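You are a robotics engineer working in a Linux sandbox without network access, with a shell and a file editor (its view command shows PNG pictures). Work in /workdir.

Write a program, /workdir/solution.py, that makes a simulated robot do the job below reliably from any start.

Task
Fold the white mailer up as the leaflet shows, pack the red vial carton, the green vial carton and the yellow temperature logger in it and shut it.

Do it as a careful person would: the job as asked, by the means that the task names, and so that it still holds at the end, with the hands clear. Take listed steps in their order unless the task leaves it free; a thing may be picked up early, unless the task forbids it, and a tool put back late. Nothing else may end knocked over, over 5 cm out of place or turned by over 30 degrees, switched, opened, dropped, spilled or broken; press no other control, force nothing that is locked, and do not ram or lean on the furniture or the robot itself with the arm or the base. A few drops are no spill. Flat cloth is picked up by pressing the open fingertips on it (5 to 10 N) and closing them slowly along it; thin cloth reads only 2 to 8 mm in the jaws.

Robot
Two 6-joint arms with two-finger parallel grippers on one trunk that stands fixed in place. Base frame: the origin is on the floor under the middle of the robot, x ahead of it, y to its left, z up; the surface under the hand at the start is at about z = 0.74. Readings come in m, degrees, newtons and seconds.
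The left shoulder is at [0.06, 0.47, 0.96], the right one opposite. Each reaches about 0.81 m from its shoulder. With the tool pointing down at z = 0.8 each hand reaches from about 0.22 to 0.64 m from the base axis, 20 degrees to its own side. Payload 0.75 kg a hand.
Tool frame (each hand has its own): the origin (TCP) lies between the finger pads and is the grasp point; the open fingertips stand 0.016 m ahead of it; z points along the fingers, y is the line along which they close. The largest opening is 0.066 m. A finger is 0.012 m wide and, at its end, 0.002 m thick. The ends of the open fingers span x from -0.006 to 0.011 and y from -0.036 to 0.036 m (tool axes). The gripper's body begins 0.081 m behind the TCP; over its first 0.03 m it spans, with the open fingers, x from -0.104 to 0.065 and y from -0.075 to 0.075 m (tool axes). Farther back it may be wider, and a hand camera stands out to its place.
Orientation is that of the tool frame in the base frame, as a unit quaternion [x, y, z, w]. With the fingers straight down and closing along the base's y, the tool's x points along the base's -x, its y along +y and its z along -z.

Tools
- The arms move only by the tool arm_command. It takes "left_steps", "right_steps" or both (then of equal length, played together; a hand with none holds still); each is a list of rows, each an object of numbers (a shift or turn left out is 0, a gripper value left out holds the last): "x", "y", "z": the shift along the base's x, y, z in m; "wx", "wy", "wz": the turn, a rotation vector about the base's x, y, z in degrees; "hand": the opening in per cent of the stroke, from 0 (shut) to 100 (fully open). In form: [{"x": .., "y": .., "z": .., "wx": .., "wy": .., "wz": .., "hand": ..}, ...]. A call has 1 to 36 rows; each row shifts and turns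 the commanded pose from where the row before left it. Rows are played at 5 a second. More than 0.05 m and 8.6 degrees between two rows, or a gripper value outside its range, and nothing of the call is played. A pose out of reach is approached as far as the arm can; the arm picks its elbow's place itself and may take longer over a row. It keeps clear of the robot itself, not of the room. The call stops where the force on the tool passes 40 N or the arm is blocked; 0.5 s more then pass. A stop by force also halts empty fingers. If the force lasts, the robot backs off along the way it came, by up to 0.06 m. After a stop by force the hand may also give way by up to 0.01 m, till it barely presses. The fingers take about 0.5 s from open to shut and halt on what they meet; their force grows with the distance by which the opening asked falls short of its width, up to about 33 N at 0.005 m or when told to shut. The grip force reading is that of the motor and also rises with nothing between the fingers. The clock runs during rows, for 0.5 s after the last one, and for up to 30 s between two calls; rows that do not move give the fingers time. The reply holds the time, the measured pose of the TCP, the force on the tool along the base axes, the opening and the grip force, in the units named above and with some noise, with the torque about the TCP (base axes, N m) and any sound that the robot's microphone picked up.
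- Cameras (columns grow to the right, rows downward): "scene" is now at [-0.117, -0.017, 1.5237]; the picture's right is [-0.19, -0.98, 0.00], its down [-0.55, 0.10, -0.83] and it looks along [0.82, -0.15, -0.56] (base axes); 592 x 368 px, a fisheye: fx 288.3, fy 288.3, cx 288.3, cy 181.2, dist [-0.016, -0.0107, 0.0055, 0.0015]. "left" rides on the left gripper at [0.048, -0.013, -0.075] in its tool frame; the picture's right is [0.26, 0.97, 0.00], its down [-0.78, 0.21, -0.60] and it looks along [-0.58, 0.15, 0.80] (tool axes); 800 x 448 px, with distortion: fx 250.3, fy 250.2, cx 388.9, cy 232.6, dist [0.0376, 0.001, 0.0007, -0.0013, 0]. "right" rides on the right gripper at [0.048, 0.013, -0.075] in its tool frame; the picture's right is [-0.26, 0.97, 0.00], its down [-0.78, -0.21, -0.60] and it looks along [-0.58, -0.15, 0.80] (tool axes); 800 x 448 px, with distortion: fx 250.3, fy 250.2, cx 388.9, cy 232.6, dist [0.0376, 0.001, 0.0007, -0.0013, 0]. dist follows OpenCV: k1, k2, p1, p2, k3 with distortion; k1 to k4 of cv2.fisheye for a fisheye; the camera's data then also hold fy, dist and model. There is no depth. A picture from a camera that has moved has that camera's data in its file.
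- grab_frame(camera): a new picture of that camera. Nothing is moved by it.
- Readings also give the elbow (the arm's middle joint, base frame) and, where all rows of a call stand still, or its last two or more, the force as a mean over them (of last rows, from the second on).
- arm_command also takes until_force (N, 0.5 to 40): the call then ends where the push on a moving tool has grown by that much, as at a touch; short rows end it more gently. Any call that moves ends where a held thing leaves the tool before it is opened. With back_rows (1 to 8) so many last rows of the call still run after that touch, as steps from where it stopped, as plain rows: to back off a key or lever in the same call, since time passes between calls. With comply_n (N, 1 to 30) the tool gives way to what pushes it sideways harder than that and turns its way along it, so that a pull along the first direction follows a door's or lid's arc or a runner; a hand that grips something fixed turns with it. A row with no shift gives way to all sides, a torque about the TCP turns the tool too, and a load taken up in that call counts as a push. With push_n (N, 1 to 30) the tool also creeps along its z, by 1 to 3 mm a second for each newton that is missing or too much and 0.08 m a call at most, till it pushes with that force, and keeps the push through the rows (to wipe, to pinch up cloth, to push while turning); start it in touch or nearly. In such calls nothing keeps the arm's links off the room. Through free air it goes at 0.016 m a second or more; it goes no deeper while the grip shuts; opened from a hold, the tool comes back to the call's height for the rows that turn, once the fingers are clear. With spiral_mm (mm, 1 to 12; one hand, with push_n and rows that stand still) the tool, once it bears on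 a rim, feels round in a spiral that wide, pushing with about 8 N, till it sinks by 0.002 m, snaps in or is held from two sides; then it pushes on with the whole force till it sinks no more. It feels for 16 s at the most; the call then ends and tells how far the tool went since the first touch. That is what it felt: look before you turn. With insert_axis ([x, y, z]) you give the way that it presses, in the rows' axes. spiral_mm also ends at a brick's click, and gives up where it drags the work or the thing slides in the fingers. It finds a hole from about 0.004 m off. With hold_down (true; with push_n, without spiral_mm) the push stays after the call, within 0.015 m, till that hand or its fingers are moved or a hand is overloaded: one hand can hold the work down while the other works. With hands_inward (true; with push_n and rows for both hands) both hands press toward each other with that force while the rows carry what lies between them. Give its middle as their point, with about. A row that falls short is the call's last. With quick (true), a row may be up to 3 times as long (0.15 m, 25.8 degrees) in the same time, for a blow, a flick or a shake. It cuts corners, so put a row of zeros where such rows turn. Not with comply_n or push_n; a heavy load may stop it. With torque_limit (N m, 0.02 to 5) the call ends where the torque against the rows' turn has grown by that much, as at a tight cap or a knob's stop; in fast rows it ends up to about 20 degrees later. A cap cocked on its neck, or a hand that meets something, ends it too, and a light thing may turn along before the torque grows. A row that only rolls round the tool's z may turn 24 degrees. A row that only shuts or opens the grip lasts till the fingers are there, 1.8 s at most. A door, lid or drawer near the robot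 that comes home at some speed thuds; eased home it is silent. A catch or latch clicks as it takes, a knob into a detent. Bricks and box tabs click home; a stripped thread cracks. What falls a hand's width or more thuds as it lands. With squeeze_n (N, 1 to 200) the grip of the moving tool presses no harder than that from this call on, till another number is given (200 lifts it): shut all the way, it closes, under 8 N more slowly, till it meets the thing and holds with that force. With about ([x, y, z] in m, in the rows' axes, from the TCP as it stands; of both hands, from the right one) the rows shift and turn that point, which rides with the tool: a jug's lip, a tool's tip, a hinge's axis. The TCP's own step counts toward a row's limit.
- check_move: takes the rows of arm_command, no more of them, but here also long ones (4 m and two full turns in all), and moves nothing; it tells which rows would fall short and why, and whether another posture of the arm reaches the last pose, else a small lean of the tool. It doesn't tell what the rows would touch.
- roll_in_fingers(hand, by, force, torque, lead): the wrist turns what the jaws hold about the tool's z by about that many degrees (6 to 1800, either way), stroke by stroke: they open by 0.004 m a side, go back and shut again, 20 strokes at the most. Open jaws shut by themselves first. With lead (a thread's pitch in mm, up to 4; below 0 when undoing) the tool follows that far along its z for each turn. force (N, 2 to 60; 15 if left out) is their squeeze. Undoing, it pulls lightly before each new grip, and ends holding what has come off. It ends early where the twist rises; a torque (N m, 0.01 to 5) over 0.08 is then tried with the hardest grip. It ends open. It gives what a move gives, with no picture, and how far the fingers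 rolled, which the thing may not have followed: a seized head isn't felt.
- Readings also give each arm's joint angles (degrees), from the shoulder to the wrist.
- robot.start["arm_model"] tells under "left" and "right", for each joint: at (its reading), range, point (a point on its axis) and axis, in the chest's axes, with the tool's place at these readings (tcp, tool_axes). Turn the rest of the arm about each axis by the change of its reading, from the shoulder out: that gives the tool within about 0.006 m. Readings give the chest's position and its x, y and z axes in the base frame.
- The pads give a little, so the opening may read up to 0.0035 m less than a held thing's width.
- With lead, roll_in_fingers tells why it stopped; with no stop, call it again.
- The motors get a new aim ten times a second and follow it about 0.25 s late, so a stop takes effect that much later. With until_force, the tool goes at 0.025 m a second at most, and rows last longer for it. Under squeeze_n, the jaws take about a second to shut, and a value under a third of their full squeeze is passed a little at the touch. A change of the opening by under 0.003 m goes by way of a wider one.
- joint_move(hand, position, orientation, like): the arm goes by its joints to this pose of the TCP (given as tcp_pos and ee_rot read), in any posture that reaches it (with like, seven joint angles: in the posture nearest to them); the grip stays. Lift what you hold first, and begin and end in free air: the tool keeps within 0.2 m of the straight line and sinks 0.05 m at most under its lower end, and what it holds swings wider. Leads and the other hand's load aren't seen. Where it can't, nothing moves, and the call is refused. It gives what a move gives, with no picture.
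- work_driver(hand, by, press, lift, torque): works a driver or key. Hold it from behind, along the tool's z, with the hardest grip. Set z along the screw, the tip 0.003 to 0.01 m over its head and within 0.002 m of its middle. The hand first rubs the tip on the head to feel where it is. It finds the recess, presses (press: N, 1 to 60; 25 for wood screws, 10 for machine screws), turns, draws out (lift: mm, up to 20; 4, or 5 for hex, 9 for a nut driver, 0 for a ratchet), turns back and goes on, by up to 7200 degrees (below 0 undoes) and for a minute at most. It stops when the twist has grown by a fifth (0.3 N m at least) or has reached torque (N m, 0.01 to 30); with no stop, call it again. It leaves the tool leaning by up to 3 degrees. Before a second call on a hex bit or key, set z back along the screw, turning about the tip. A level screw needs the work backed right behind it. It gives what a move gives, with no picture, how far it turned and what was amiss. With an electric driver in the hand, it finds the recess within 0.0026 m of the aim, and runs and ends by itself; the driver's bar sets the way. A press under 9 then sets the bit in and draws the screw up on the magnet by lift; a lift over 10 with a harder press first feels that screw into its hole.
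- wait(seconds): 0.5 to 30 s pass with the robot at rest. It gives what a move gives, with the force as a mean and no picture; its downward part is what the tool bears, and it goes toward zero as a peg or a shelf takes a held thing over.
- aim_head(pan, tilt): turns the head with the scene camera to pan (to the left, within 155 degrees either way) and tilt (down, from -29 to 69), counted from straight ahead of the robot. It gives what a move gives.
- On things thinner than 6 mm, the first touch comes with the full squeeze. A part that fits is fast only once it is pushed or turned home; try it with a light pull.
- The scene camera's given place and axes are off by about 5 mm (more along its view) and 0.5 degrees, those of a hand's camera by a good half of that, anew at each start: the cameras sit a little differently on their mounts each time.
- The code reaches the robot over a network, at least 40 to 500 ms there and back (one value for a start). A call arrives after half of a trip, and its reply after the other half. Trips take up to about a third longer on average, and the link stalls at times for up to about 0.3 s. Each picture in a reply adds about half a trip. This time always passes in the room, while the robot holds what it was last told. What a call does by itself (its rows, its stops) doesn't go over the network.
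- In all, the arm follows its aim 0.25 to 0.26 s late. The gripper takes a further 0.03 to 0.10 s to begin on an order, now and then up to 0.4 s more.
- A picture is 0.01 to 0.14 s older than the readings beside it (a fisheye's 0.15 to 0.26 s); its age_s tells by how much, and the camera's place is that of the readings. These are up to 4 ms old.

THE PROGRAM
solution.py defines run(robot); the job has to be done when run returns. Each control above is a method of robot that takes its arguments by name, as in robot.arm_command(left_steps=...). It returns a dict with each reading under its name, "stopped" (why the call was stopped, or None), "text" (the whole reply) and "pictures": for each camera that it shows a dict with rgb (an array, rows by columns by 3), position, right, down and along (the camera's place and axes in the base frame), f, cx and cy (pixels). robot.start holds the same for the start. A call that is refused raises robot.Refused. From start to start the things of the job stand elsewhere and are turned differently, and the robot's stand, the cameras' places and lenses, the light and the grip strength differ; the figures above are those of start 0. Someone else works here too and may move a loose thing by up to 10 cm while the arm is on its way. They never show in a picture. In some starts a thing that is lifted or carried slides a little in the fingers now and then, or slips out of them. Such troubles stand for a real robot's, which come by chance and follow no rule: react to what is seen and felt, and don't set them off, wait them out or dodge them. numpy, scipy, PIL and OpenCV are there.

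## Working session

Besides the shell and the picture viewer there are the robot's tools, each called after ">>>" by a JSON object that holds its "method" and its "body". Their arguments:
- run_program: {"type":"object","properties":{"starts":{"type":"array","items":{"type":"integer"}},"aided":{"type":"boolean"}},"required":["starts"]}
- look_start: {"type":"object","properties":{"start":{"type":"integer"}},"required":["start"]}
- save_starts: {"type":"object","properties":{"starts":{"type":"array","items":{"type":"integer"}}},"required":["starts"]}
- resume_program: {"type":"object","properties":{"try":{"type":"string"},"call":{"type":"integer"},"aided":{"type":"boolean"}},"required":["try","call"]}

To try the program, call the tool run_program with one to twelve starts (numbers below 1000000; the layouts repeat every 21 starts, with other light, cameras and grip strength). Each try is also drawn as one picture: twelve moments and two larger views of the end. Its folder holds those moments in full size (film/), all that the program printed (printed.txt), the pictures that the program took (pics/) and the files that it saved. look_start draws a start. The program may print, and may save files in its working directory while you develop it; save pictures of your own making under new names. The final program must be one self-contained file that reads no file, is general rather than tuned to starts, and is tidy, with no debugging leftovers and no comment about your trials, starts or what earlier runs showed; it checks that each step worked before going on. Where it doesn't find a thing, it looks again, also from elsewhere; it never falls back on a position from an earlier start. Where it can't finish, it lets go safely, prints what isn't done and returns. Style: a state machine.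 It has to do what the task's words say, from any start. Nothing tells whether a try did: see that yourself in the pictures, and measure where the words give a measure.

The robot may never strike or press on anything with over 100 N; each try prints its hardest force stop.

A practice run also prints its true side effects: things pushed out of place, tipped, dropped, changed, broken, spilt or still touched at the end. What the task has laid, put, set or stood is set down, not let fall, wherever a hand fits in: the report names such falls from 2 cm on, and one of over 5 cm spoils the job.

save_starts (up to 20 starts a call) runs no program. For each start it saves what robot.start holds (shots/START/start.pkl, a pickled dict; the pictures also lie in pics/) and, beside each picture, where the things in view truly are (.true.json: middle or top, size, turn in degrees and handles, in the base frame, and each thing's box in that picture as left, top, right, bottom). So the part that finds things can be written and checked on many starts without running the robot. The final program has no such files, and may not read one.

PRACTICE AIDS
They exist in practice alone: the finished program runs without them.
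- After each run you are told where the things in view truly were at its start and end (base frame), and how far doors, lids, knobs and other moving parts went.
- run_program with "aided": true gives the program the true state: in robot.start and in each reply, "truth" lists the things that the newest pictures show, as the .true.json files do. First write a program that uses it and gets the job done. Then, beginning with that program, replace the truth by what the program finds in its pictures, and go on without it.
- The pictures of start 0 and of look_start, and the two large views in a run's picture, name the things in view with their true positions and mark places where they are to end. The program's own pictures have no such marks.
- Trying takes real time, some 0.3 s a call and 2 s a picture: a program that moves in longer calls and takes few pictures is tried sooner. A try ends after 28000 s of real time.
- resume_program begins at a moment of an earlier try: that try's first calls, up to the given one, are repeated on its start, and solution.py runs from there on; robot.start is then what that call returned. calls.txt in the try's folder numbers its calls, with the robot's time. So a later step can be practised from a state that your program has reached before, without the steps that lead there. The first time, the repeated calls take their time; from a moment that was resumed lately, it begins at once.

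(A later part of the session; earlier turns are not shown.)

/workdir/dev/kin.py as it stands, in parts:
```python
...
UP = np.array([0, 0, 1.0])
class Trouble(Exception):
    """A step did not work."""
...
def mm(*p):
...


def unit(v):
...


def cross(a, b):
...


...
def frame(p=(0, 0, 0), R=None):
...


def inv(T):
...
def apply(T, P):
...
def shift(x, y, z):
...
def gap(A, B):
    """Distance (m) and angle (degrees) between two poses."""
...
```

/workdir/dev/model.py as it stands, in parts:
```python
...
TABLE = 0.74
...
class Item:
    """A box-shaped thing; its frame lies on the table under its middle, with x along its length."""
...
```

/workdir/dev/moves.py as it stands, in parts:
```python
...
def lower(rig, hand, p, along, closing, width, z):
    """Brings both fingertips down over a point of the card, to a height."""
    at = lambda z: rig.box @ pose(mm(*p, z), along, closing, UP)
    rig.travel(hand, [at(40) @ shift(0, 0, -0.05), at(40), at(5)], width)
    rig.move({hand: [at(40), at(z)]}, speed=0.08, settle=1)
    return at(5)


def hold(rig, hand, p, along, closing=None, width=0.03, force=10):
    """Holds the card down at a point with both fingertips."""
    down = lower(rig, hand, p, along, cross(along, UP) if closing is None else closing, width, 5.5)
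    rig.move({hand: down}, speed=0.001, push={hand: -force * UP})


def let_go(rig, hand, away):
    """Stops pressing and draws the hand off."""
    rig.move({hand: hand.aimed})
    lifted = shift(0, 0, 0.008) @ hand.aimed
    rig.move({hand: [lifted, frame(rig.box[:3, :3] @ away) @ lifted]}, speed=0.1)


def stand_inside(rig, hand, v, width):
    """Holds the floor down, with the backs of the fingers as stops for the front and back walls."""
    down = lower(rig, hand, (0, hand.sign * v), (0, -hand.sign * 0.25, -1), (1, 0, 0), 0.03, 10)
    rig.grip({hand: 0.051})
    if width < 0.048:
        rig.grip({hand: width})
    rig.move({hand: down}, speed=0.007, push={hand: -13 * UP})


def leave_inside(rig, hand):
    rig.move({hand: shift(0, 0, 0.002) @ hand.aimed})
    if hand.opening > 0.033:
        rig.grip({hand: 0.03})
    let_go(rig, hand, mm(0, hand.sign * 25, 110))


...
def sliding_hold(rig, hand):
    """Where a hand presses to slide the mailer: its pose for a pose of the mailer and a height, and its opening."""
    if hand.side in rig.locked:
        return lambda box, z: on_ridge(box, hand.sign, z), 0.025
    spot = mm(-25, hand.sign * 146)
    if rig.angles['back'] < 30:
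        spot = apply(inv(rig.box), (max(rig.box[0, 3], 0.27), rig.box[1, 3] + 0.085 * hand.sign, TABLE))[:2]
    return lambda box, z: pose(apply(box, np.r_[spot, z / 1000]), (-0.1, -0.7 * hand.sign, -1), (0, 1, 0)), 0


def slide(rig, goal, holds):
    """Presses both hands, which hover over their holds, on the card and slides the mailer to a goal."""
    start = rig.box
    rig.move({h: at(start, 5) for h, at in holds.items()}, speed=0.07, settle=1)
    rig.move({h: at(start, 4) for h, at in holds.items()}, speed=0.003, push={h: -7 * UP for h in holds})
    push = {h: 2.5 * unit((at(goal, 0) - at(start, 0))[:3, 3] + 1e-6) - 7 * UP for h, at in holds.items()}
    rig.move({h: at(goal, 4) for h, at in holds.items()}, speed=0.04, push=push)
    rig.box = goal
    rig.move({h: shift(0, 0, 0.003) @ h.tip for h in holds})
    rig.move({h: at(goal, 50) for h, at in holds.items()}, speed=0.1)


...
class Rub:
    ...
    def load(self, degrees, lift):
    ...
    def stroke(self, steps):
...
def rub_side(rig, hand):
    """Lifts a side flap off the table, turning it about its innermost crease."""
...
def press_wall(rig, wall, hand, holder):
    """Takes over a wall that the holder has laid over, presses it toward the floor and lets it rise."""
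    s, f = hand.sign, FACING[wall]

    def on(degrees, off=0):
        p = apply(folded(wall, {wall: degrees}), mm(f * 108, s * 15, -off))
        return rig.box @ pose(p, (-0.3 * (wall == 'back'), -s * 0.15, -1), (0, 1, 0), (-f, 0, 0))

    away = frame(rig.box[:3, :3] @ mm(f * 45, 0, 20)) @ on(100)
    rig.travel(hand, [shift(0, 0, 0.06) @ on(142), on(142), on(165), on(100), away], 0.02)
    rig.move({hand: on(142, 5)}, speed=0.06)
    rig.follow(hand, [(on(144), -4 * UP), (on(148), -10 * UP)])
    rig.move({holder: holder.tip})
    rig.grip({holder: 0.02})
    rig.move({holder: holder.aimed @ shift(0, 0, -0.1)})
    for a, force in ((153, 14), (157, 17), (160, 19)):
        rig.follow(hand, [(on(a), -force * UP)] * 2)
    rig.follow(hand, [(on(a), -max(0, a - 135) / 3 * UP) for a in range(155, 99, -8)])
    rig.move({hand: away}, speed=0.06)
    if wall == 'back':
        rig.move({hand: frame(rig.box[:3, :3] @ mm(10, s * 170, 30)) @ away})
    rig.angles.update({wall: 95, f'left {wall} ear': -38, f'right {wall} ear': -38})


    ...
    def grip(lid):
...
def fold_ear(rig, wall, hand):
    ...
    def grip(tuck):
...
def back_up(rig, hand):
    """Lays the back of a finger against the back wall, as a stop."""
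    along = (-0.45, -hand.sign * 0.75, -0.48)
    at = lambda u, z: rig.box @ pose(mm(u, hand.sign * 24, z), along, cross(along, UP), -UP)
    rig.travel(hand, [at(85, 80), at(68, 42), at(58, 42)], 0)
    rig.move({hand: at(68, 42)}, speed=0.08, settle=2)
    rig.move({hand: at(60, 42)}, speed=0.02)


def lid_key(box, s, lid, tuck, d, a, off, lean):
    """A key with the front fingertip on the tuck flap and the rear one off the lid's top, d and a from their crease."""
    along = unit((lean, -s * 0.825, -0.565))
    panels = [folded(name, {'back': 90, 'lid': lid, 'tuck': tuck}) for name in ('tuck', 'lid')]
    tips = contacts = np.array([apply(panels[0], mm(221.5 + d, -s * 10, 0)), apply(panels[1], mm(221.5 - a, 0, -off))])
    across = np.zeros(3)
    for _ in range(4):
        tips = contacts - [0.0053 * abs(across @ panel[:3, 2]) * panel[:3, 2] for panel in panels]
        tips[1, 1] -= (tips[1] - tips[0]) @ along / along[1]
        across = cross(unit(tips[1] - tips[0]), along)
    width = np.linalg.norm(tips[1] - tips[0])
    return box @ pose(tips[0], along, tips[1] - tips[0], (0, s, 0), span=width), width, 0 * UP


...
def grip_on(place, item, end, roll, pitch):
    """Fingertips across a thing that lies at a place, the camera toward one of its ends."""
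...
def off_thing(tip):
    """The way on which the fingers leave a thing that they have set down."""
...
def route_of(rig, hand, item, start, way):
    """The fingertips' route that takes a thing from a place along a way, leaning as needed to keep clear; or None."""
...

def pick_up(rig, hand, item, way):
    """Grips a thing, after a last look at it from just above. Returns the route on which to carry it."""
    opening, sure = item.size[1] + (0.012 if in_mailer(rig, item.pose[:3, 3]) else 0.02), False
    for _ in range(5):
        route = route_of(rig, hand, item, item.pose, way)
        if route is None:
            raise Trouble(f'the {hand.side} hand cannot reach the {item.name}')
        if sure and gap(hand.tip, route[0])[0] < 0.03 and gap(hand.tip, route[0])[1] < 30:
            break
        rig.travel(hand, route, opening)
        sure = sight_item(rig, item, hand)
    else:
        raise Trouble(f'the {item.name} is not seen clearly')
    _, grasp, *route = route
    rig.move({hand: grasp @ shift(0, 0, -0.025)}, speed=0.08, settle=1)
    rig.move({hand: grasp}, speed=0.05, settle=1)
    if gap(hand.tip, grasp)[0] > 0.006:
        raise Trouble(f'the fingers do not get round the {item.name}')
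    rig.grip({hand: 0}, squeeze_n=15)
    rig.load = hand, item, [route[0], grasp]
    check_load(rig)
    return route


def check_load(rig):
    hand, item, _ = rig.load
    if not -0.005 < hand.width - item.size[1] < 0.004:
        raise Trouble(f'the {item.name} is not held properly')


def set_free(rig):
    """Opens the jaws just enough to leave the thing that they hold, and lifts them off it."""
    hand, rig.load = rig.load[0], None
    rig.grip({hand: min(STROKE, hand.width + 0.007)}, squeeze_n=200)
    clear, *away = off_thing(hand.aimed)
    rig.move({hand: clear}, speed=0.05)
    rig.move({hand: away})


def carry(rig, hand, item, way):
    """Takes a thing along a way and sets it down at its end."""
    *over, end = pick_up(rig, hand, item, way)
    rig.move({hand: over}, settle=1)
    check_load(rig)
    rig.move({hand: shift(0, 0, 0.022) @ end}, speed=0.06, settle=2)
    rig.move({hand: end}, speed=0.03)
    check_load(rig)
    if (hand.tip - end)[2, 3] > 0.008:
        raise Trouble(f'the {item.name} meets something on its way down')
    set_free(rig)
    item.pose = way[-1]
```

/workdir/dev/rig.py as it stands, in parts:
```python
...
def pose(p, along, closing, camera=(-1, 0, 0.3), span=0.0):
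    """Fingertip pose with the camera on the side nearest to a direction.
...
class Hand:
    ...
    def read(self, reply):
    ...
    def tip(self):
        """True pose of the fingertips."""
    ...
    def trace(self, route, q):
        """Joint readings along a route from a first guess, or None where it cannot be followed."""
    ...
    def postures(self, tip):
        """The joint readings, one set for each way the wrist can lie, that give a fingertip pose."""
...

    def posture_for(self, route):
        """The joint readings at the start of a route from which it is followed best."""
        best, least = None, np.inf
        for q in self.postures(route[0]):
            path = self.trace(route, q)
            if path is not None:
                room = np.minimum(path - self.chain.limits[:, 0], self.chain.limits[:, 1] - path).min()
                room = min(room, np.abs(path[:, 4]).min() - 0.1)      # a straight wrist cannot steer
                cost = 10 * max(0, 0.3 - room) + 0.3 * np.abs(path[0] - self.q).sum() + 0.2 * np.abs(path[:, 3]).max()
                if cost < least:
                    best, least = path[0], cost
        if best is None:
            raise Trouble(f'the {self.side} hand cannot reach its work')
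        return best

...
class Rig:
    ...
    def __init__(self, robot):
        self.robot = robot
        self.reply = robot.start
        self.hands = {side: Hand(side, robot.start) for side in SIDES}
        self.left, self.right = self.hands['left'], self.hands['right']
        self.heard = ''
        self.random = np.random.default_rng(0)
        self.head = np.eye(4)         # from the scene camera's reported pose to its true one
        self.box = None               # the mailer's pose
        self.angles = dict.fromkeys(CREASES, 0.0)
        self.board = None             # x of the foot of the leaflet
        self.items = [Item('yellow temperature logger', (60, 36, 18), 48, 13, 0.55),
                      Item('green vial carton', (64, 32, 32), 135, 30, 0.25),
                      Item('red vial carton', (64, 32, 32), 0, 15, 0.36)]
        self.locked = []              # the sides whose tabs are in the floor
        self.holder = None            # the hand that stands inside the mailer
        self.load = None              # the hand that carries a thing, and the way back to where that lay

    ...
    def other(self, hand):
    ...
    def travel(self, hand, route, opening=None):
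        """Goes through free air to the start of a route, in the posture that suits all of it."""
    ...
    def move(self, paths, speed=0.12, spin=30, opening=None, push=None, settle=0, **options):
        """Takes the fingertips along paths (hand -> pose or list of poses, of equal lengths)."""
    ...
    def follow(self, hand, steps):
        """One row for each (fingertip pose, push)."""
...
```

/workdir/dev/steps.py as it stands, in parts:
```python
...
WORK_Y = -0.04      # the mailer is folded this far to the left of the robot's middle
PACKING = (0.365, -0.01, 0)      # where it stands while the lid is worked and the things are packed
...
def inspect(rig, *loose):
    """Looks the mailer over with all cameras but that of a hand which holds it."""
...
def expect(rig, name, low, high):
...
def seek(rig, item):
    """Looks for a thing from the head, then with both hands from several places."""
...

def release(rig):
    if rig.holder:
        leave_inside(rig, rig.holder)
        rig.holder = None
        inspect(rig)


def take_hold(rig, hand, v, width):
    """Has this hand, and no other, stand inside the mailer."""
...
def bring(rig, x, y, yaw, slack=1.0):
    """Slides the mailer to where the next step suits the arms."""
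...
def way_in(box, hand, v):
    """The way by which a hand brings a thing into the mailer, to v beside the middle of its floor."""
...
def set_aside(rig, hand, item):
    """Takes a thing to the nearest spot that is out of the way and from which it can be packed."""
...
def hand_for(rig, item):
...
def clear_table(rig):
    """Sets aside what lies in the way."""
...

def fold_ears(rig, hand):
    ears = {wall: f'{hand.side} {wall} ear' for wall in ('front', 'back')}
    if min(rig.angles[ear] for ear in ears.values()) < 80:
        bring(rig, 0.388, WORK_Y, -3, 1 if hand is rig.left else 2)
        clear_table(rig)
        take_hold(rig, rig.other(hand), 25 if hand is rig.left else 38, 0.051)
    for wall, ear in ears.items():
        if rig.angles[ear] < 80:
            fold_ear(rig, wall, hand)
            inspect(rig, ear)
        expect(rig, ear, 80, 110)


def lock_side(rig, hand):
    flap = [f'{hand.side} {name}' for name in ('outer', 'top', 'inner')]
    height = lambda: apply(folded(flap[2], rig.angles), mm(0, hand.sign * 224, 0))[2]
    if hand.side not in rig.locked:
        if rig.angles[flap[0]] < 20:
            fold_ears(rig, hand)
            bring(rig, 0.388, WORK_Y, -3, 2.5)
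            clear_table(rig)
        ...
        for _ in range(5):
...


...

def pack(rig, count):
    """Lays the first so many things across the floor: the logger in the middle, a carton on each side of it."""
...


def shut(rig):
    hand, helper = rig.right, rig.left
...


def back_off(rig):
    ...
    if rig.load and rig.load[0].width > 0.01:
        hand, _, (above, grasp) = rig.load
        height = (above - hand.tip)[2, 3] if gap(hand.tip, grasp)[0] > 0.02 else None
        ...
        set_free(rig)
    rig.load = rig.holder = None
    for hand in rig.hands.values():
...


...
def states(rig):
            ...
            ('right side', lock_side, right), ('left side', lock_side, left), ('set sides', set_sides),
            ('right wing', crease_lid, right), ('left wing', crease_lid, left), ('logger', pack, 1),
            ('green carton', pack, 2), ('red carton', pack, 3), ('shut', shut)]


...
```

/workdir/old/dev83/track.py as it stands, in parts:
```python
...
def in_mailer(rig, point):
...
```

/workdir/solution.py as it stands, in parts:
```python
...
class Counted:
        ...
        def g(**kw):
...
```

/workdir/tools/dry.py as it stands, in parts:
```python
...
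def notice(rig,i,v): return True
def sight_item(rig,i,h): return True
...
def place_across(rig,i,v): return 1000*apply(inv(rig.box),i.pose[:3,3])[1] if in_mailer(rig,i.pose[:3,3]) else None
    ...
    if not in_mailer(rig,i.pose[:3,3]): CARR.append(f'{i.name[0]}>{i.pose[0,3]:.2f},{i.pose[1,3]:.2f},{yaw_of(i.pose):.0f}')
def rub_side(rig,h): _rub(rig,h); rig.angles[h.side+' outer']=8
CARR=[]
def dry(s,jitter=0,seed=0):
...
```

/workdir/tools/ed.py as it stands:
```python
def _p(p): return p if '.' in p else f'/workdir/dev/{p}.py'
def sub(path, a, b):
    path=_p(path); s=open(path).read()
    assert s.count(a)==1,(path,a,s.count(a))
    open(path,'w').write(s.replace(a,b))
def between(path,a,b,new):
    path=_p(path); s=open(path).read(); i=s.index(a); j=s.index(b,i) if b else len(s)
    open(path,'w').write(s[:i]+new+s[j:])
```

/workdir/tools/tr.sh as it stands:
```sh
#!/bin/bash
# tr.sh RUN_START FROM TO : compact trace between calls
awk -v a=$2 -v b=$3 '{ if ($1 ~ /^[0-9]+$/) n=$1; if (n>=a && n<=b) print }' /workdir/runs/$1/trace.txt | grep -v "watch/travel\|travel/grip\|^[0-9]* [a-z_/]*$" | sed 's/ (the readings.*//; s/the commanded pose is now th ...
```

```bash
cd /workdir && tools/tr.sh 084_start11 339 444 190 | grep -v "travel\|rub_side\|settle"; for s in 0 1 2 3 4 5 6 7 8 9 10 11; do echo -n "$s: "; grep -h "stand_inside/grip" runs/084_start$s/trace.txt | head -8 | grep -o "[LR] [-0-9]*,[-0-9]*,[0-9]* off\|w5[0-9.]*\|front=[0-9]*\|back=[0-9]*" | grep -v "^[LR] .*,[0-9][0-9][0-9] off" | sed 's/ off//' | tr '\n' ' '; echo; done
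```

```text
340 release/leave_inside R 0,-27,5 off -3,0,-2 F 2,3,-3 w50.5
341 leave_inside/grip R -0,-28,5 off -4,-0,-2 F -1,0,-4 w29.6
342 leave_inside/let_go R -0,-28,5 off -4,-0,-2 F -1,0,-2 w29.6
343 leave_inside/let_go R 2,-54,119 off -2,-1,-6 F -1,-1,-6 w29.6
  #26 q0.96 box 382,-39,-2 moved -1,-1,-0  ERR 3,-1,-0.5 
353 stand_inside/lower L -4,41,7 off -4,3,-3 F -8,11,6 w29.6
355 stand_inside/grip L -1,37,7 off -1,-1,-3 F -8,9,5 w51.3 [white 385,-42,1,-92,0] back=87 front=83
356 take_hold/stand_inside L -1,38,6 off -1,-0,1 F -5,5,27 w50.9
  #27 q0.94 box 388,-44,-3 moved 6,-4,-0  ERR 3,-2,-0.6 
362 fold_ear/wrap R -106,-112,25 off 1,-0,-2 F -4,-4,6 w0.2
363 fold_ear/wrap L -6,41,7 off 1,-1,2 F -5,2,24 w51.1 R -53,-65,31 off 2,5,1 F 12,13,-6 w5.7 [white 387,-43,1,-92,0] Rfe=172
364 fold_ear/wrap L -6,41,7 off 1,-1,2 F -10,10,25 w51.4 R -45,-159,92 off 0,1,-0 F 7,4,-8 w45.9 Rfe=90
  #28 q0.94 box 390,-45,-2 moved 2,-1,1 Rfe=95 ERR 3,-2,-0.6 Rfe:+5
371 fold_ear/wrap R 105,-113,24 off -2,-1,-4 F -10,-3,6 w0.2
372 fold_ear/wrap L -6,42,6 off 2,-1,1 F -2,-0,27 w51.3 R 55,-70,29 off 0,-0,-0 F -7,-3,5 w4.7 Rwing=6 Rbe=172 lid=-43
373 fold_ear/wrap L -7,42,6 off 1,-2,1 F -2,2,27 w51.3 R 45,-160,89 off 1,0,-3 F 9,4,-7 w45.5 Rwing=1 Rbe=90 back=90
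  #29 q0.94 box 390,-45,-3 moved -0,-0,-1 Rbe=93 ERR 3,-2,-0.6 Rfe:+4
== right side @378 t540
379 release/leave_inside L -7,42,7 off 1,-1,-0 F 10,-14,-2 w51.6
380 leave_inside/grip L -6,43,7 off 2,-0,0 F 4,-6,-3 w29.7
381 leave_inside/let_go R 10,-289,199 off 1,-2,1 F 2,0,-5 w65.3
382 leave_inside/let_go L -9,72,115 off -1,3,-10 F -1,1,-7 w29.7 R 10,-289,199 off 1,-2,2 F 2,-0,-5 w65.3 Lfe=89
  #30 q0.95 box 389,-43,-2 moved -1,2,0  ERR 3,-1,-0.5 
391 stand_inside/lower L -1,39,7 off -1,1,-3 F 3,-3,4 w29.5 R 11,-292,201 off 2,-2,3 F 2,0,-3 w65.3 back=89
393 stand_inside/grip L -3,38,7 off -3,0,-3 F -9,11,4 w51.5 [white 393,-43,1,-92,0] front=81
394 stand_inside/grip L -2,38,8 off -2,0,-2 F -6,8,5 w40.3 [white 391,-43,1,-92,0] back=87
395 take_hold/stand_inside L -1,38,6 off -1,-0,1 F -6,6,27 w39.5
  #31 q0.93 box 395,-46,-3 moved 6,-3,-0  ERR 3,-2,-0.6 
  #32 q0.94 box 395,-46,-3 moved 0,1,-0 Router=6 Rtop=5 Rinner=2 ERR 3,-2,-0.6 
410 lock_side/lift_side R -0,-223,36 off -0,0,-0 F -8,-2,5 w65.3
411 lock_side/lift_side R -0,-97,92 off -0,-2,-3 F -3,-2,-7 w65.6 Router=68 Rtop=8 Rinner=5
412 lock_side/lift_side R 1,-240,70 off 1,-0,-0 F 3,2,3 w0.0 Rtop=7
  #33 q0.88 box 395,-47,-3 moved 0,-1,0 Router=31 Rtop=4 Rinner=7 ERR 4,-3,-0.5 
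416 lock_side/roll_side R -0,-98,79 off -0,-1,-3 F -8,-7,2 w0.0 Router=84 Rtop=9 Rinner=7
417 lock_side/roll_side R -0,-76,46 off -0,1,2 F -8,-6,4 w41.6 Router=90 Rtop=71 Rinner=43
418 lock_side/roll_side R -2,-78,11 off -2,1,-2 F -8,-8,4 w35.2 Rtop=75 Rinner=85
419 lock_side/roll_side L -8,41,7 off -1,-1,2 F -5,4,26 w40.0 R -2,-88,10 off -2,4,-8 F 11,18,-5 w8.9 Rtop=69 Rinner=111
421 roll_side/grip R -3,-88,10 off -3,4,-8 F 12,18,-5 w9.0 [white 391,-45,1,-93,0]
422 lock_side/roll_side R -3,-88,9 off -3,4,-6 F 6,12,11 w8.9
423 lock_side/roll_side R -3,-88,8 off -3,4,-5 F -3,3,12 w8.9
424 lock_side/roll_side R -3,-88,8 off -3,4,-4 F -2,2,15 w9.0 Rtop=71 Rinner=109
426 roll_side/grip R -4,-88,8 off -1,1,-4 F 4,5,-1 w24.2 Rtop=66 Rinner=106
427 lock_side/roll_side R -0,-83,55 off -0,-2,-5 F 9,5,-8 w38.4 Router=83 Rtop=41 Rinner=66
428 lock_side/roll_side R -1,-78,43 off -1,-1,-2 F -5,-5,3 w41.8 Rtop=48 Rinner=78 Rfe=88
429 lock_side/roll_side R -2,-79,10 off -2,0,-2 F -8,-9,4 w35.2 Router=88 Rtop=59 Rinner=98 front=83
430 lock_side/roll_side L -8,40,7 off -1,-2,2 F -3,1,26 w39.8 R -3,-89,10 off -3,3,-8 F 10,18,-6 w8.8 Router=90 Rtop=64 Rinner=116 Rfe=90
433 lock_side/roll_side L -8,39,7 off -1,-2,2 F -2,-0,24 w39.9 R -3,-89,9 off -3,3,-6 F 1,5,8 w9.0
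434 lock_side/roll_side R -3,-89,9 off -3,3,-4 F 4,10,15 w9.0
435 lock_side/roll_side Rtop=66 Rinner=114
436 lock_side/roll_side R -3,-89,9 off -0,0,-4 F 14,11,0 w9.0
437 roll_side/grip R -5,-89,9 off -2,0,-4 F 10,12,-5 w24.3 Rtop=64 Rinner=109
438 lock_side/roll_side R -0,-82,56 off -0,-2,-4 F 10,6,-6 w39.1 Router=85 Rtop=40 Rinner=69
439 lock_side/roll_side R -1,-91,96 off -1,-1,-4 F -9,-10,-0 w37.9 Router=52
  #34 q0.92 box 394,-47,-4 moved -2,-0,-1 Router=49 Rtop=53 Rinner=54 ERR 4,-1,-0.5 
!! the right outer panel stands at 49 degrees
== right side @444 t636
0: front=93 L 2,39,8 w50.9 R -0,-26,7 w51.1 R -1,-26,7 
1: R 0,-25,7 w50.8 front=91 L -3,39,6 w51.1 back=88 front=86 R -0,-26,8 
2: R -1,-23,7 w51.2 front=92 L 0,40,8 w50.6 L 1,40,8 R -2,-25,9 w51.1 R -1,-25,9 
3: front=92 L -0,38,9 w50.6 L -1,41,6 
4: R -1,-25,9 w50.9 front=92 L -0,37,7 w50.5 L 0,36,9 R 1,-24,9 w50.9 
5: R 1,-27,6 w50.9 front=92 L -1,39,7 w51.2 front=91 L -0,36,9 w50.9 R -1,-27,7 w50.9 
6: R -2,-27,6 w50.5 front=92 front=86 L -1,40,6 R 2,-25,8 w50.6 
7: front=92 L -1,40,6 w50.8 L -1,39,6 R 0,-24,11 
8: R -1,-26,7 w50.9 front=92 R -1,-25,7 w50.8 
9: R 1,-27,6 w50.9 front=92 L 1,39,8 w51.4 front=85 L -1,38,8 w50.4 R 2,-25,8 w50.7 
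10: front=92 L -3,39,7 w50.5 R -1,-28,8 w51.0 R -1,-28,8 R 1,-24,9 w51.0 
11: R -2,-27,6 w50.4 front=92 L -1,37,7 w51.3 back=87 front=83 L -3,38,7 w51.5 front=81 L -2,38,8 back=87 back=86 L -1,38,7 front=81 
```

```bash
cd /workdir && cat > tools/walls.py <<'E'
import pickle,sys
for s in sys.argv[2:]:
    L=pickle.load(open(f'/workdir/runs/{sys.argv[1]}_start{s}/log.pkl','rb'))['log']
    out=[];last=None
    for e in L:
        if e['kind']=='track' and e['state'] in('left ears','right ears','right side') and 'got' in e:
            a=e['true'][1]; g=e['got'][1]
            t='/'.join(f"{a[w]:.0f}({g[w]-a[w]:+.0f})" if w in a else f"?({g[w]:.0f})" for w in('front','back'))
            if e['state']!=last: out.append('|'+e['state'][0]+e['state'].split()[1][0]); last=e['state']
            out.append(('H' if 'take_hold' in e['where'] or 'confirm' in e['where'] else '')+t)
    print(s,' '.join(out[:17]))
E
python3 tools/walls.py 084 0 1 2 3 4 5 6 7 8 9 10 11
```

```text
0 |le ?(96)/?(85) ?(96)/?(85) 92(+1)/84(+1) 92(-0)/84(+1) 91(+0)/88(+1) |re ?(92)/?(88) 91(+1)/87(+1) 92(+1)/86(+1) 92(+1)/88(+1) |rs ?(93)/?(88) 92(+1)/88(+1) 92(+3)/88(+2) 92(+2)/88(+0) 91(+1)/88(+1)
1 |le ?(97)/?(86) ?(96)/?(86) 91(+1)/85(+1) 91(+0)/84(+1) 91(+1)/89(+2) |re ?(91)/?(90) 91(+1)/88(+1) 92(+0)/88(+1) 92(+1)/89(+0) |rs ?(92)/?(90) 86(+2)/88(+1) 86(+3)/87(+2) 86(+2)/87(+1) 86(+1)/87(+2)
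2 |le ?(96)/?(85) ?(96)/?(84) 92(+1)/84(+1) 92(-0)/83(+1) 92(+0)/88(+1) |re ?(93)/?(88) 92(+1)/88(+1) 92(+0)/87(+1) 92(+1)/89(+1) |rs ?(93)/?(90) 92(+1)/89(+1) 92(+2)/89(+2) 92(+2)/89(+0) 91(+1)/88(+1)
3 |le ?(96)/?(85) ?(96)/?(84) 91(+1)/83(+1) 91(+0)/83(+1) 91(+1)/89(+1) |re ?(91)/?(89) 90(+1)/89(+1) 92(+1)/88(+1) 92(+1)/89(+0) |rs ?(93)/?(90) 92(+1)/89(+0) 92(+3)/89(+2) 92(+3)/88(+2) 92(+4)/88(+3)
4 |le ?(96)/?(85) ?(96)/?(85) 92(+1)/84(+1) 92(+0)/84(+1) 92(+1)/89(+1) |re ?(92)/?(90) 92(+1)/89(+1) 92(+1)/88(+2) 91(+1)/90(+1) |rs ?(92)/?(90) 90(+1)/89(+1) 90(+2)/89(+1) 90(+2)/89(+1) 90(+1)/89(+1)
5 |le ?(97)/?(86) ?(96)/?(86) 92(+1)/85(+1) 92(-0)/84(+1) 92(+0)/89(+1) |re ?(92)/?(90) 91(+1)/89(+1) 91(+0)/88(+1) 90(+1)/90(+1) |rs ?(91)/?(91) 90(+1)/90(+1) 90(+1)/90(+1) 90(+1)/90(+1) 90(+1)/90(+1)
6 |le ?(96)/?(85) ?(96)/?(85) 92(+1)/84(+1) 92(-0)/84(+2) 92(+0)/88(+1) |re ?(92)/?(89) 90(+1)/88(+1) 90(+1)/87(+1) 90(+1)/90(+1) |rs ?(91)/?(90) 86(+2)/88(+1) 86(+2)/87(+2) 86(+2)/87(+1) 86(+1)/87(+2)
7 |le ?(96)/?(84) ?(95)/?(84) 91(+1)/83(+1) 91(+0)/83(+1) 91(+1)/89(+1) |re ?(91)/?(90) 91(+0)/88(+1) 92(+0)/88(+1) 91(+1)/89(+1) |rs ?(92)/?(90) 91(+1)/89(+1) 91(+2)/89(+1) 91(+3)/88(+2) 91(+3)/88(+1)
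8 |le ?(96)/?(86) ?(96)/?(85) 92(+1)/84(+1) 92(-0)/84(+1) 92(+0)/89(+1) |re ?(93)/?(89) 92(+1)/88(+1) 92(+0)/87(+1) 92(+1)/89(+1) |rs ?(93)/?(90) 92(+1)/89(+1) 92(+3)/89(+2) 92(+3)/89(+2) 91(+4)/89(+2)
9 |le ?(96)/?(85) ?(96)/?(84) 92(+1)/83(+1) 92(-0)/83(+1) 92(+0)/89(+1) |re ?(92)/?(89) 85(+2)/86(+1) 86(+1)/86(+1) 86(+2)/90(+1) |rs ?(87)/?(90) 86(+2)/89(+1) 86(+2)/89(+1) 86(+1)/89(+1) 86(+1)/89(+1)
10 |le ?(96)/?(84) ?(96)/?(84) 92(+1)/83(+0) 92(-0)/83(+1) 92(+0)/89(+1) |re ?(93)/?(89) 91(+1)/88(+1) 91(+0)/87(+1) 91(+1)/89(+1) |rs ?(91)/?(90) 90(+1)/89(+1) 90(+2)/88(+2) 90(+1)/88(+1) 90(+0)/88(+1)
11 |le ?(97)/?(86) ?(96)/?(85) 92(+1)/84(+1) 92(+0)/84(+1) 92(+0)/89(+1) |re ?(92)/?(90) 83(+2)/87(+1) 84(+2)/87(+1) 84(+2)/90(+2) |rs ?(84)/?(91) 81(+1)/87(+2) 81(+2)/87(+2) 81(+2)/87(+1) 83(+1)/86(+1)
```

```bash
cd /workdir && grep -n "bring/slide\|slide/settle\|^  #\|!!" runs/084_start2/trace.txt | sed -n '7,48p' | cut -d: -f2- | cut -c1-170; echo; for s in 0 1 3 4 5 6 7 8 9 10 11; do echo -n "$s: "; grep -c "bring/slide" runs/084_start$s/trace.txt; done | tr '\n' ' '; echo; grep -h "pick_up\|carry" runs/084_start6/trace.txt | head -12 | cut -c1-150
```

```text
  #0 q0.92 box 329,-26,-34 moved 1,-0,0  ERR 4,2,-0.7 
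27 bring/slide L -47,70,7 off 0,-0,2 F -6,8,10 w0.0 R 47,-70,5 off -0,0,0 F -6,-7,9 w0.0
28 slide/settle L -45,69,6 off 2,-1,1 F 0,0,8 w0.0 R 47,-70,5 off -0,1,0 F -6,-6,8 w0.0
29 bring/slide L -45,70,6 off 2,-1,2 F -4,-1,17 w0.0 R 47,-69,5 off 0,2,1 F -4,-4,18 w0.0
30 bring/slide L -62,38,6 off 1,3,2 F 9,-3,4 w0.0 R 78,-57,5 off -2,-0,1 F -15,-4,20 w0.0 [white 331,-36,1,-109,0]
31 bring/slide L -46,74,6 off -1,1,-3 F 6,-7,-7 w0.0 R 46,-70,5 off -0,-0,-3 F 8,6,-6 w0.0
32 bring/slide L -50,72,45 off -3,2,-5 F 2,-3,-6 w0.0 R 47,-72,46 off -0,-1,-4 F -0,2,-7 w0.0
  #1 q0.97 box 335,-38,-20 moved 4,3,-10  ERR 4,-1,-0.7 
  #2 q0.90 box 335,-37,-20 moved 0,1,-0  ERR 4,0,-0.8 
47 bring/slide L -29,80,6 off -0,-0,1 F -8,10,11 w0.1 R 29,-80,6 off 0,0,1 F -6,-8,8 w0.2
48 bring/slide L -28,79,6 off 1,-1,2 F -4,9,23 w0.1 R 30,-79,5 off 1,1,1 F -4,-3,15 w0.2
49 bring/slide L -43,73,6 off 3,4,2 F 10,-3,6 w0.1 R 36,-78,5 off -2,1,1 F -14,-4,19 w0.2 [white 332,-39,1,-105,0]
50 bring/slide L -26,84,6 off -1,1,-3 F 6,-6,-6 w0.1 R 26,-79,5 off -1,-0,-2 F -1,-0,-6 w0.2
51 bring/slide L -31,81,45 off -2,1,-5 F 5,-4,-7 w0.1 R 28,-82,46 off -1,-2,-4 F 6,6,-7 w0.2
  #3 q0.96 box 335,-40,-16 moved 5,1,-6  ERR 3,-1,-0.7 
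  #4 q0.92 box 335,-39,-16 moved 1,1,-0  ERR 4,0,-0.8 
66 bring/slide L -23,82,5 off 0,0,0 F -7,11,9 w0.0 R 24,-82,5 off 1,0,0 F -8,-9,10 w0.0
67 bring/slide L -22,82,5 off 1,-0,1 F -4,7,22 w0.0 R 24,-81,4 off 1,0,0 F -7,-6,19 w0.0
68 bring/slide L -32,81,6 off 4,4,2 F 13,-4,6 w0.0 R 25,-81,5 off -2,1,1 F -13,-3,19 w0.0
69 bring/slide L -20,87,5 off -1,1,-4 F 1,-4,-6 w0.0 R 21,-82,6 off -1,-1,-2 F 6,4,-7 w0.0
70 bring/slide L -26,83,44 off -3,1,-6 F 5,-4,-8 w0.0 R 23,-83,47 off 0,-1,-3 F 6,6,-7 w0.0
  #5 q0.96 box 334,-40,-15 moved 4,1,-5  ERR 3,-1,-0.6 
  #6 q0.91 box 334,-39,-15 moved 1,1,-0  ERR 4,0,-0.7 
85 bring/slide L -21,82,6 off 0,-1,1 F -7,8,9 w0.0 R 21,-82,5 off 0,-0,0 F -8,-8,9 w0.0
86 bring/slide L -20,80,6 off 1,-2,2 F -7,6,20 w0.0 R 22,-82,5 off 1,0,1 F -6,-8,21 w0.0
87 bring/slide L -28,82,6 off 4,3,2 F 13,-5,6 w0.0 R 22,-82,5 off -2,0,1 F -14,-4,20 w0.0 [white 330,-38,1,-103,0]
88 bring/slide L -16,88,5 off 1,3,-4 F -1,0,-6 w0.0 R 18,-82,6 off -2,-0,-2 F 1,0,-6 w0.0
89 bring/slide L -23,83,45 off -2,1,-5 F 8,-7,-7 w0.0 R 21,-84,47 off -0,-2,-3 F 5,5,-8 w0.0
  #7 q0.97 box 333,-39,-14 moved 3,1,-4  ERR 3,-1,-0.6 
!! the mailer does not slide to its place
  #8 q0.95 box 333,-39,-14 moved -1,0,0 front=2 back=2 lid=-1 tuck=0 Lfe=2 Lbe=3 Louter=3 Ltop=-1 Linner=-2 Lwing=1 Rfe=2 Rbe=2 Router=2 Rtop=-1 Rinner=-1 Rwing=9 ERR 3,-
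  #9 item yello sure=True moved 4 ERR 4,1,-1
  #10 q0.96 box 333,-39,-14 moved -0,-0,-0  ERR 3,-1,-0.6 Rwing:+7
  #11 item green sure=True moved 5 ERR 4,4,-1
  #12 q0.97 box 333,-39,-14 moved 0,-0,0  ERR 3,-1,-0.6 
  #13 item red v sure=True moved 2 ERR -2,8,-1
  #14 q0.97 box 333,-39,-14 moved -0,-0,0  ERR 3,-1,-0.6 
  #15 q0.97 box 334,-38,-14 moved 1,1,-0  ERR 2,-1,-0.5 
  #16 q0.95 box 337,-38,-14 moved 3,0,-1 Lbe=31 ERR 4,0,-0.7 
  #17 q0.95 box 334,-35,-13 moved -3,3,1 back=149 ERR 5,-0,-0.2 Router:+5 Lwing:+12
  #18 q0.93 box 325,-29,-16 moved -10,3,-3 back=96 ERR 3,0,-0.7 Lwing:+8
  #19 q0.92 box 326,-29,-16 moved 0,0,-0  ERR 4,1,-0.7 Lwing:+7

0: 20 1: 20 3: 25 4: 30 5: 25 6: 25 7: 25 8: 25 9: 25 10: 28 11: 15 
61 pick_up/travel L 100,313,81 off 169,30,-120 F -18,10,1 w52.1
63 carry/pick_up L 97,318,41 off -0,-0,-2 F 3,-3,4 w52.1
64 pick_up/settle L 94,319,39 off -3,1,-4 F 9,-4,-4 w52.1
65 carry/pick_up L 95,324,17 off 0,0,-2 F 3,-3,4 w52.1
66 pick_up/settle L 92,324,14 off -2,1,-5 F 12,-8,-5 w52.1
67 pick_up/grip [green 491,250,16,-73,0]
68 set_aside/carry L 112,387,54 off -0,0,-5 F 13,-4,-0 w30.9 R 63,-282,204 off -1,-1,2 F 2,1,-3 w65.6 [green 526,309,56,0,0]
69 carry/settle L 110,388,53 off -1,1,-6 F 18,-5,-2 w30.9
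70 set_aside/carry L 112,387,39 off 1,0,-2 F 5,-2,3 w30.9 [green 527,308,41,0,0]
71 carry/settle L 110,386,40 off -2,-1,-1 F -9,3,-4 w30.9 [green 524,308,41,-1,1]
72 carry/settle L 113,387,41 off 2,0,-0 F 0,0,-3 w30.9 [green 528,308,43,0,0]
73 set_aside/carry L 110,388,15 off -2,1,-4 F -3,1,4 w30.9 [green 524,309,17,0,0]
```

```bash
cd /workdir && cp -r dev old/dev84 && python3 - <<'E'
exec(open('/workdir/tools/ed.py').read())
between('rig',"        self.items = [Item(","        self.locked = []",'''        self.items = [Item('red vial carton', (64, 32, 32), 0, 15, 0.36),
                      Item('green vial carton', (64, 32, 32), 135, 30, 0.25),
                      Item('yellow temperature logger', (60, 36, 18), 54, 20, 0.55)]
''')
sub('rig',"# the hand that carries a thing, and the way back to where that lay","# the hand that carries a thing, the thing, where it was gripped, how high it goes")
between('moves',"def hold(rig, hand","def let_go",'''def bear_down(rig, hand, tip, force, speed):
    """Presses on the card, with the reading (which includes the joints' friction) well under the robot's limit."""
    rig.move({hand: tip}, speed=speed, push={hand: -force * UP})
    excess = np.linalg.norm(hand.force) - 26
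    if excess > 1:
        rig.follow(hand, [(tip, (min(excess, force) - force) * UP)])


def hold(rig, hand, p, along, closing=None, width=0.03, force=10):
    """Holds the card down at a point with both fingertips."""
    at = lower(rig, hand, p, along, cross(along, UP) if closing is None else closing, width, 5.5)
    bear_down(rig, hand, at(5), force, 0.001)


''')
sub('moves','''    """Brings both fingertips down over a point of the card, to a height."""''','''    """Brings both fingertips down over a point of the card, to a height. Returns their pose for any height."""''')
sub('moves',"    return at(5)\n","    return at\n")
between('moves',"    down = lower(rig, hand, (0, hand.sign * v)","def leave_inside",'''    at = lower(rig, hand, (0, hand.sign * v), (0, -hand.sign * 0.25, -1), (1, 0, 0), 0.04, 20)
    if width > 0.043:
        rig.grip({hand: width})      # while off the floor, which the fingertips would drag along
    rig.move({hand: at(10)}, speed=0.025)
    bear_down(rig, hand, at(5), 13, 0.007)


''')
between('moves',"    spot = mm(-25, hand.sign * 146)","def slide(",'''    spot = mm(-25, hand.sign * 146)
    spot[0] += np.clip(0.27 - apply(rig.box, np.r_[spot, 0])[0], 0, 0.04)      # the gripper keeps off the robot's base
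    if rig.angles['back'] < 30:
        spot = apply(inv(rig.box), (max(rig.box[0, 3], 0.27), rig.box[1, 3] + 0.085 * hand.sign, TABLE))[:2]
    return lambda box, z: pose(apply(box, np.r_[spot, z / 1000]), (-0.1, -0.7 * hand.sign, -1), (0, 1, 0)), 0


''')
sub('moves',"def slide(rig, goal, holds):","def slide(rig, goal, holds, drive):")
sub('moves',"push = {h: 2.5 * unit(","push = {h: drive * unit(")
sub('moves','''        rig.follow(hand, [(on(a), -force * UP)] * 2)
    rig.follow(hand, [(on(a), -max(0''','''        if np.linalg.norm(hand.force) < 29:
            rig.follow(hand, [(on(a), -force * UP)] * 2)
    rig.follow(hand, [(on(a), -max(0''')
between('moves','''    along = (-0.45, -hand.sign * 0.75, -0.48)''',"    rig.move({hand: at(68, 42)}",'''    for slant in (0.45, 0.38, 0.3):
        along = (-slant, -hand.sign * 0.75, -0.48)
        at = lambda u, z: rig.box @ pose(mm(u, hand.sign * 24, z), along, cross(along, UP), -UP)
        if hand.can_follow([at(85, 80), at(68, 42), at(58, 42)]):
            break
    rig.travel(hand, [at(85, 80), at(68, 42), at(58, 42)], 0)
''')
sub('rig','''    def posture_for(self, route):''','''    def can_follow(self, route):
        return any(self.trace(route, q) is not None for q in self.postures(route[0]))

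    def posture_for(self, route):''')
between('moves',"def pick_up(","def check_load",'''def descend(rig, hand, goal, up):
    """Lowers a hand to a pose, the last bit in steps. Where it touches, it backs off and tells how far short it is."""
    rig.move({hand: frame(0.022 * up) @ goal}, speed=0.07, settle=2)
    for height in (0.01, 0.005, 0):
        rig.move({hand: frame(height * up) @ goal}, speed=0.04)
        short = (hand.tip - goal)[:3, 3] @ up
        if short > height + 0.0025 and hand.force[2] > 12:
            rig.move({hand: frame((short + 0.002) * up) @ goal})
            return short
    return 0


def pick_up(rig, hand, item, way):
    """Grips a thing, after a last look at it from just above. Returns the route on which to carry it."""
    opening, sure = item.size[1] + (0.012 if in_mailer(rig, item.pose[:3, 3]) else 0.02), False
    for _ in range(5):
        route = route_of(rig, hand, item, item.pose, way)
        if route is None:
            raise Trouble(f'the {hand.side} hand cannot reach the {item.name}')
        distance, angle = gap(hand.tip, route[0])
        if sure and distance < 0.03 and angle < 30 and hand.trace(route, hand.q) is not None:
            break
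        rig.travel(hand, route, opening)
        sure = sight_item(rig, item, hand)
    else:
        raise Trouble(f'the {item.name} is not seen clearly')
    _, grasp, *route = route
    if descend(rig, hand, grasp, -grasp[:3, 2]) and hand.tip[2, 3] > TABLE + 0.018:      # lower, it is the table
        raise Trouble(f'the fingers do not get round the {item.name}')
    rig.grip({hand: 0}, squeeze_n=15)
    rig.load = hand, item, grasp, max(tip[2, 3] for tip in route)
    check_load(rig)
    return route


''')
sub('moves',"    hand, item, _ = rig.load","    hand, item = rig.load[:2]")
between('moves',"    rig.move({hand: over}, settle=1)","    set_free(rig)\n    item.pose",'''    rig.move({hand: over})
    check_load(rig)
    short = descend(rig, hand, end, UP)
    check_load(rig)
    if short > 0.012:
        raise Trouble(f'the {item.name} meets something on its way down')
''')
open('/workdir/dev/moves.py','a').write('''

def put_back(rig):
    """Takes the thing that a hand holds back to where it was gripped."""
    hand, _, grasp, top = rig.load
    if gap(hand.tip, grasp)[0] > 0.02:
        rig.move({hand: [shift(0, 0, top - tip[2, 3]) @ tip for tip in (hand.tip, grasp)]}, speed=0.08)
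        descend(rig, hand, grasp, UP)
    set_free(rig)


def make_room(rig, hand, item, v):
    """Goes down at v between the cartons with shut jaws, and opens them to push the cartons apart."""
    at = lambda v, z: grip_on(rig.box @ frame(mm(0, v, z)), item, 0, 0, 0.25)
    rig.travel(hand, [at(v, 85), at(v, 5)] + off_thing(at(0, 5)), 0)
    rig.move({hand: at(v, 50)}, settle=1)
    if descend(rig, hand, at(v, 6), UP) > 0.012:
        raise Trouble('the fingers do not get between the cartons')
    rig.stroke(hand, [(shift(0, 0, 0.002) @ at(0, 6), 0.05, 0 * UP)], speed=0.02)
    rig.grip({hand: 0.03})
    rig.move({hand: off_thing(hand.aimed)})
''')
between('steps',"    for _ in range(4):\n        if gap(rig.box, goal)","        release(rig)\n        holds",'''    for tries in range(5):
        if gap(rig.box, goal)[0] < 0.012 * slack and gap(rig.box, goal)[1] < 4 * slack + max(0, tries - 1):
            return
''')
sub('steps',"slide(rig, goal, holds)","slide(rig, goal, holds, 2.5 + 1.5 * min(tries, 2))")
between('steps',"def fold_ears(","def lock_side",'''def fold_ears(rig, hand):
    """Folds the two ears on a hand's side, which also stands their walls up true."""
    ears = {wall: f'{hand.side} {wall} ear' for wall in ('front', 'back')}
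    due = lambda wall: rig.angles[ears[wall]] < 80 or (rig.angles[wall] < 85.5 and not rig.locked)
    if any(map(due, ears)):
        bring(rig, 0.388, WORK_Y, -3, 1 if hand is rig.left else 2)
        clear_table(rig)
        take_hold(rig, rig.other(hand), 25 if hand is rig.left else 38, 0.051)
    for wall, ear in ears.items():
        if due(wall):
            fold_ear(rig, wall, hand)
            inspect(rig, ear)
        expect(rig, ear, 80, 110)


''')
between('steps',"def pack(rig, count)","def shut(",'''def lies_at(rig, item, scene):
    """Where a thing lies across the floor (mm), if it is in its place: a carton on each side, the logger between."""
    low, high = ((-66, -30), (30, 66), (-20, 20))[rig.items.index(item)]
    v = place_across(rig, item, scene) if item.packed else None
    return v if v is not None and low < v < high else None


def pack(rig, count):
    """Lays the first so many things in the mailer."""
    release(rig)
    bring(rig, *PACKING, 2)
    scene, cartons = inspect(rig), rig.items[:2]
    for item, v in zip(rig.items[:count], (-40, 40, 0)):
        if lies_at(rig, item, scene) is not None:
            continue
        item.packed = False
        notice(rig, item, scene)
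        seek(rig, item)
        hand, inside = hand_for(rig, item), in_mailer(rig, item.pose[:3, 3])
        if item not in cartons and not inside:
            v = part_cartons(rig, hand, item, scene)
        way = way_in(rig.box, hand, v)[3 * inside:]
        if not route_of(rig, hand, item, item.pose, way):
            set_aside(rig, hand, item)
        carry(rig, hand, item, way)
        item.packed, scene = True, inspect(rig)
        if lies_at(rig, item, scene) is None:
            raise Trouble(f'the {item.name} is not in its place')


def part_cartons(rig, hand, item, scene):
    """Sees to it that the fingers with the logger fit between the cartons. Returns the middle between them."""
    for _ in range(3):
        right, left = (lies_at(rig, carton, scene) for carton in rig.items[:2])
        if right is None or left is None:
            break
        if left - right > 99:
            return (left + right) / 2
        make_room(rig, hand, item, (left + right) / 2)
        scene = inspect(rig)
    raise Trouble('the cartons leave no room between them')


''')
between('steps',"        hand, _, (above, grasp) = rig.load","    rig.load = rig.holder = None","        put_back(rig)\n")
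sub('steps',"""('logger', pack, 1),
            ('green carton', pack, 2), ('red carton', pack, 3), ('shut', shut)]""","""('red carton', pack, 1),
            ('green carton', pack, 2), ('logger', pack, 3), ('shut', shut)]""")
E
sed -n '/^class Item/,/^def fit_item/p' dev/track.py; python3 - <<'E'
s=open('/workdir/tools/dry.py').read()
if '_room' not in s:
    s=s.replace("def rub_side(rig,h)","_room=make_room\ndef make_room(rig,h,i,v):\n    _room(rig,h,i,v)\n    for c,w in zip(rig.items,(-54,54)): c.pose=rig.box@frame(mm(0,w,3))\ndef rub_side(rig,h)",1)
    open('/workdir/tools/dry.py','w').write(s)
E
cat tools/ds.py | head -20; python3 tools/build.py && python3 tools/dry.py 0,10
```

```text
exec(open('/workdir/tools/common.py').read())
import pickle
def load(run):
    return pickle.load(open(f'/workdir/runs/{run}/log.pkl','rb'))
def mkrig(start):
    class R: pass
    r=R(); r.start=pickle.load(open(f'/workdir/shots/{start%21}/start.pkl','rb'))
    return Rig(r)
def unpack(rig,d):
    v=object.__new__(View); v.__dict__.update(d)
    v.rgb=cv2.imdecode(d['png'],1)
    v.develop()
    v.hand=rig.hands[d['side']] if d['side'] else None
    for s,(q,w,e) in d['balls'].items():
        h=rig.hands[s]; h.q,h.width,h.error=q,w,e
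    return v
def setup(rig,e):
    rig.box,rig.angles,rig.board=e['box'],dict(e['angles']),e['board']
    for it,(p,k) in zip(rig.items,e['items']): it.pose,it.packed=p,k
    return [unpack(rig,d) for d in e['views']]
0 18s 511 r>0.28,0.33,90 g>0.52,0.33,90 y>0.35,-0.47,0
10 18s 510 r>0.26,0.31,0 g>0.52,0.33,90 y>0.43,-0.47,0
```

```bash
cd /workdir
cat > t/reorder.py <<'E'

_work = work
def work(rig, index=0, troubled=False):
    rig.items.sort(key=lambda i: 'rgy'.index(i.name[0]))
    _work(rig, index, troubled)
E
python3 tools/build.py runs/084_start11/ck_378.pkl "stop=left side" t/reorder.py
```

```text
(no output)
```

>>> {"method": "resume_program", "body": {"try": "084_start11", "call": 378, "aided": true}}

```text
start 11: the program ran to its end; ended at 656 s after 80 calls; force stops 0; side effects: mailer is still touched; picture: runs/086_start11/film.png
truly, at the start (base frame, m): white mailer middle [0.29, -0.01, 0.741], turned -104.0 degrees; red vial carton middle [0.209, 0.269, 0.756], turned -80.0 degrees; white mailer inside top [0.294, -0.011, 0.743], turned -104.0 degrees; green vial carton middle [0.331, 0.273, 0.756], turned -120.0 degrees; yellow temperature logger middle [0.456, -0.373, 0.749], turned -79.0 degrees; white mailer right lid wing middle [0.43, -0.152, 0.741], turned to 0.0 degrees (shut 90.0, open 0.0); white mailer right back ear middle [0.344, -0.14, 0.741], turned to 0.0 degrees (shut 90.0, open 0.0); white mailer left wall top middle [0.328, 0.145, 0.741], turned to 0.0 degrees (shut 90.0, open 0.0); white mailer left outer wall middle [0.319, 0.111, 0.741], turned to -0.0 degrees (shut 90.0, open 0.0); white mailer left inner wall middle [0.336, 0.179, 0.741], turned to 0.0 degrees (shut 90.0, open 0.0);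 white mailer lid middle [0.454, -0.05, 0.741], turned to -0.0 degrees (shut 90.0, open 0.0); white mailer back wall middle [0.373, -0.03, 0.741], turned to -0.0 degrees (shut 90.0, open 0.0); white mailer left back ear middle [0.398, 0.081, 0.741], turned to 0.0 degrees (shut 90.0, open 0.0); white mailer left front ear middle [0.235, 0.12, 0.741], turned to -0.0 degrees (shut 90.0, open 0.0); white mailer right outer wall middle [0.26, -0.131, 0.741], turned to -0.0 degrees (shut 90.0, open 0.0); white mailer right wall top middle [0.252, -0.165, 0.741], turned to 0.0 degrees (shut 90.0, open 0.0)
truly, at the end (base frame, m): white mailer middle [0.383, -0.042, 0.741], turned -91.0 degrees; red vial carton middle [0.256, 0.312, 0.756], turned 0.0 degrees; white mailer inside top [0.387, -0.042, 0.743], turned -91.0 degrees; green vial carton middle [0.507, 0.326, 0.756], turned -89.0 degrees; yellow temperature logger middle [0.511, -0.4, 0.749], turned -90.0 degrees; white mailer left front ear middle [0.355, 0.049, 0.772], turned to 88.9 degrees (shut 90.0, open 0.0); white mailer left back ear middle [0.417, 0.047, 0.773], turned to 89.7 degrees (shut 90.0, open 0.0); white mailer front wall middle [0.329, -0.041, 0.773], turned to 89.9 degrees (shut 90.0, open 0.0); white mailer back wall middle [0.439, -0.044, 0.773], turned to 87.7 degrees (shut 90.0, open 0.0); white mailer left outer wall middle [0.386, 0.083, 0.742], turned to 0.4 degrees (shut 90.0, open 0.0); white mailer left wall top middle [0.387, 0.118, 0.742], turned to 0.5 degrees (shut 90.0, open 0.0); white mailer right inner wall middle [0.381, -0.129, 0.775], turned to 99.3 degrees (shut 90.0, open 0.0); white mailer lid middle [0.477, -0.045, 0.842], turned to -42.7 degrees (shut 90.0, open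 0.0); white mailer right front ear middle [0.351, -0.132, 0.772], turned to 89.5 degrees (shut 90.0, open 0.0); white mailer right outer wall middle [0.381, -0.136, 0.773], turned to 89.6 degrees (shut 90.0, open 0.0); white mailer right back ear middle [0.412, -0.133, 0.773], turned to 89.5 degrees (shut 90.0, open 0.0)
truly, parts that move: white mailer right lid wing turns from 90 (shut) to 0 (open) degrees: 0 at the start, 0 to 6.4 on the way, 1.2 at the end; white mailer right back ear turns from 90 (shut) to 0 (open) degrees: 0 at the start, -76.9 to 172 on the way, 89.5 at the end; white mailer left wall top turns from 90 (shut) to 0 (open) degrees: 0 at the start, -0.1 to 0.7 on the way, 0.5 at the end; white mailer left outer wall turns from 90 (shut) to 0 (open) degrees: -0 at the start, -0.1 to 1.7 on the way, 0.4 at the end; white mailer left inner wall turns from 90 (shut) to 0 (open) degrees: 0 at the start, -0.1 to 0 on the way, -0.1 at the end; white mailer lid turns from 90 (shut) to 0 (open) degrees: -0 at the start, -95.7 to 1.5 on the way, -42.7 at the end; white mailer back wall turns from 90 (shut) to 0 (open) degrees: -0 at the start, -0 to 162.5 on the way, 87.7 at the end; white mailer left back ear turns from 90 (shut) to 0 (open) degrees: 0 at the start, -76.9 to 172 on the way, 89.7 at the end
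END left side 458 Rwing=1 Rbe=90 Ltop=0 Louter=0 Linner=-0 lid=-43 back=88 Lbe=90 Lfe=89 Router=90 Rtop=80 tuck=-1 Rinner=99 Lwing=3 front=90 Rfe=90 cpu 5
```

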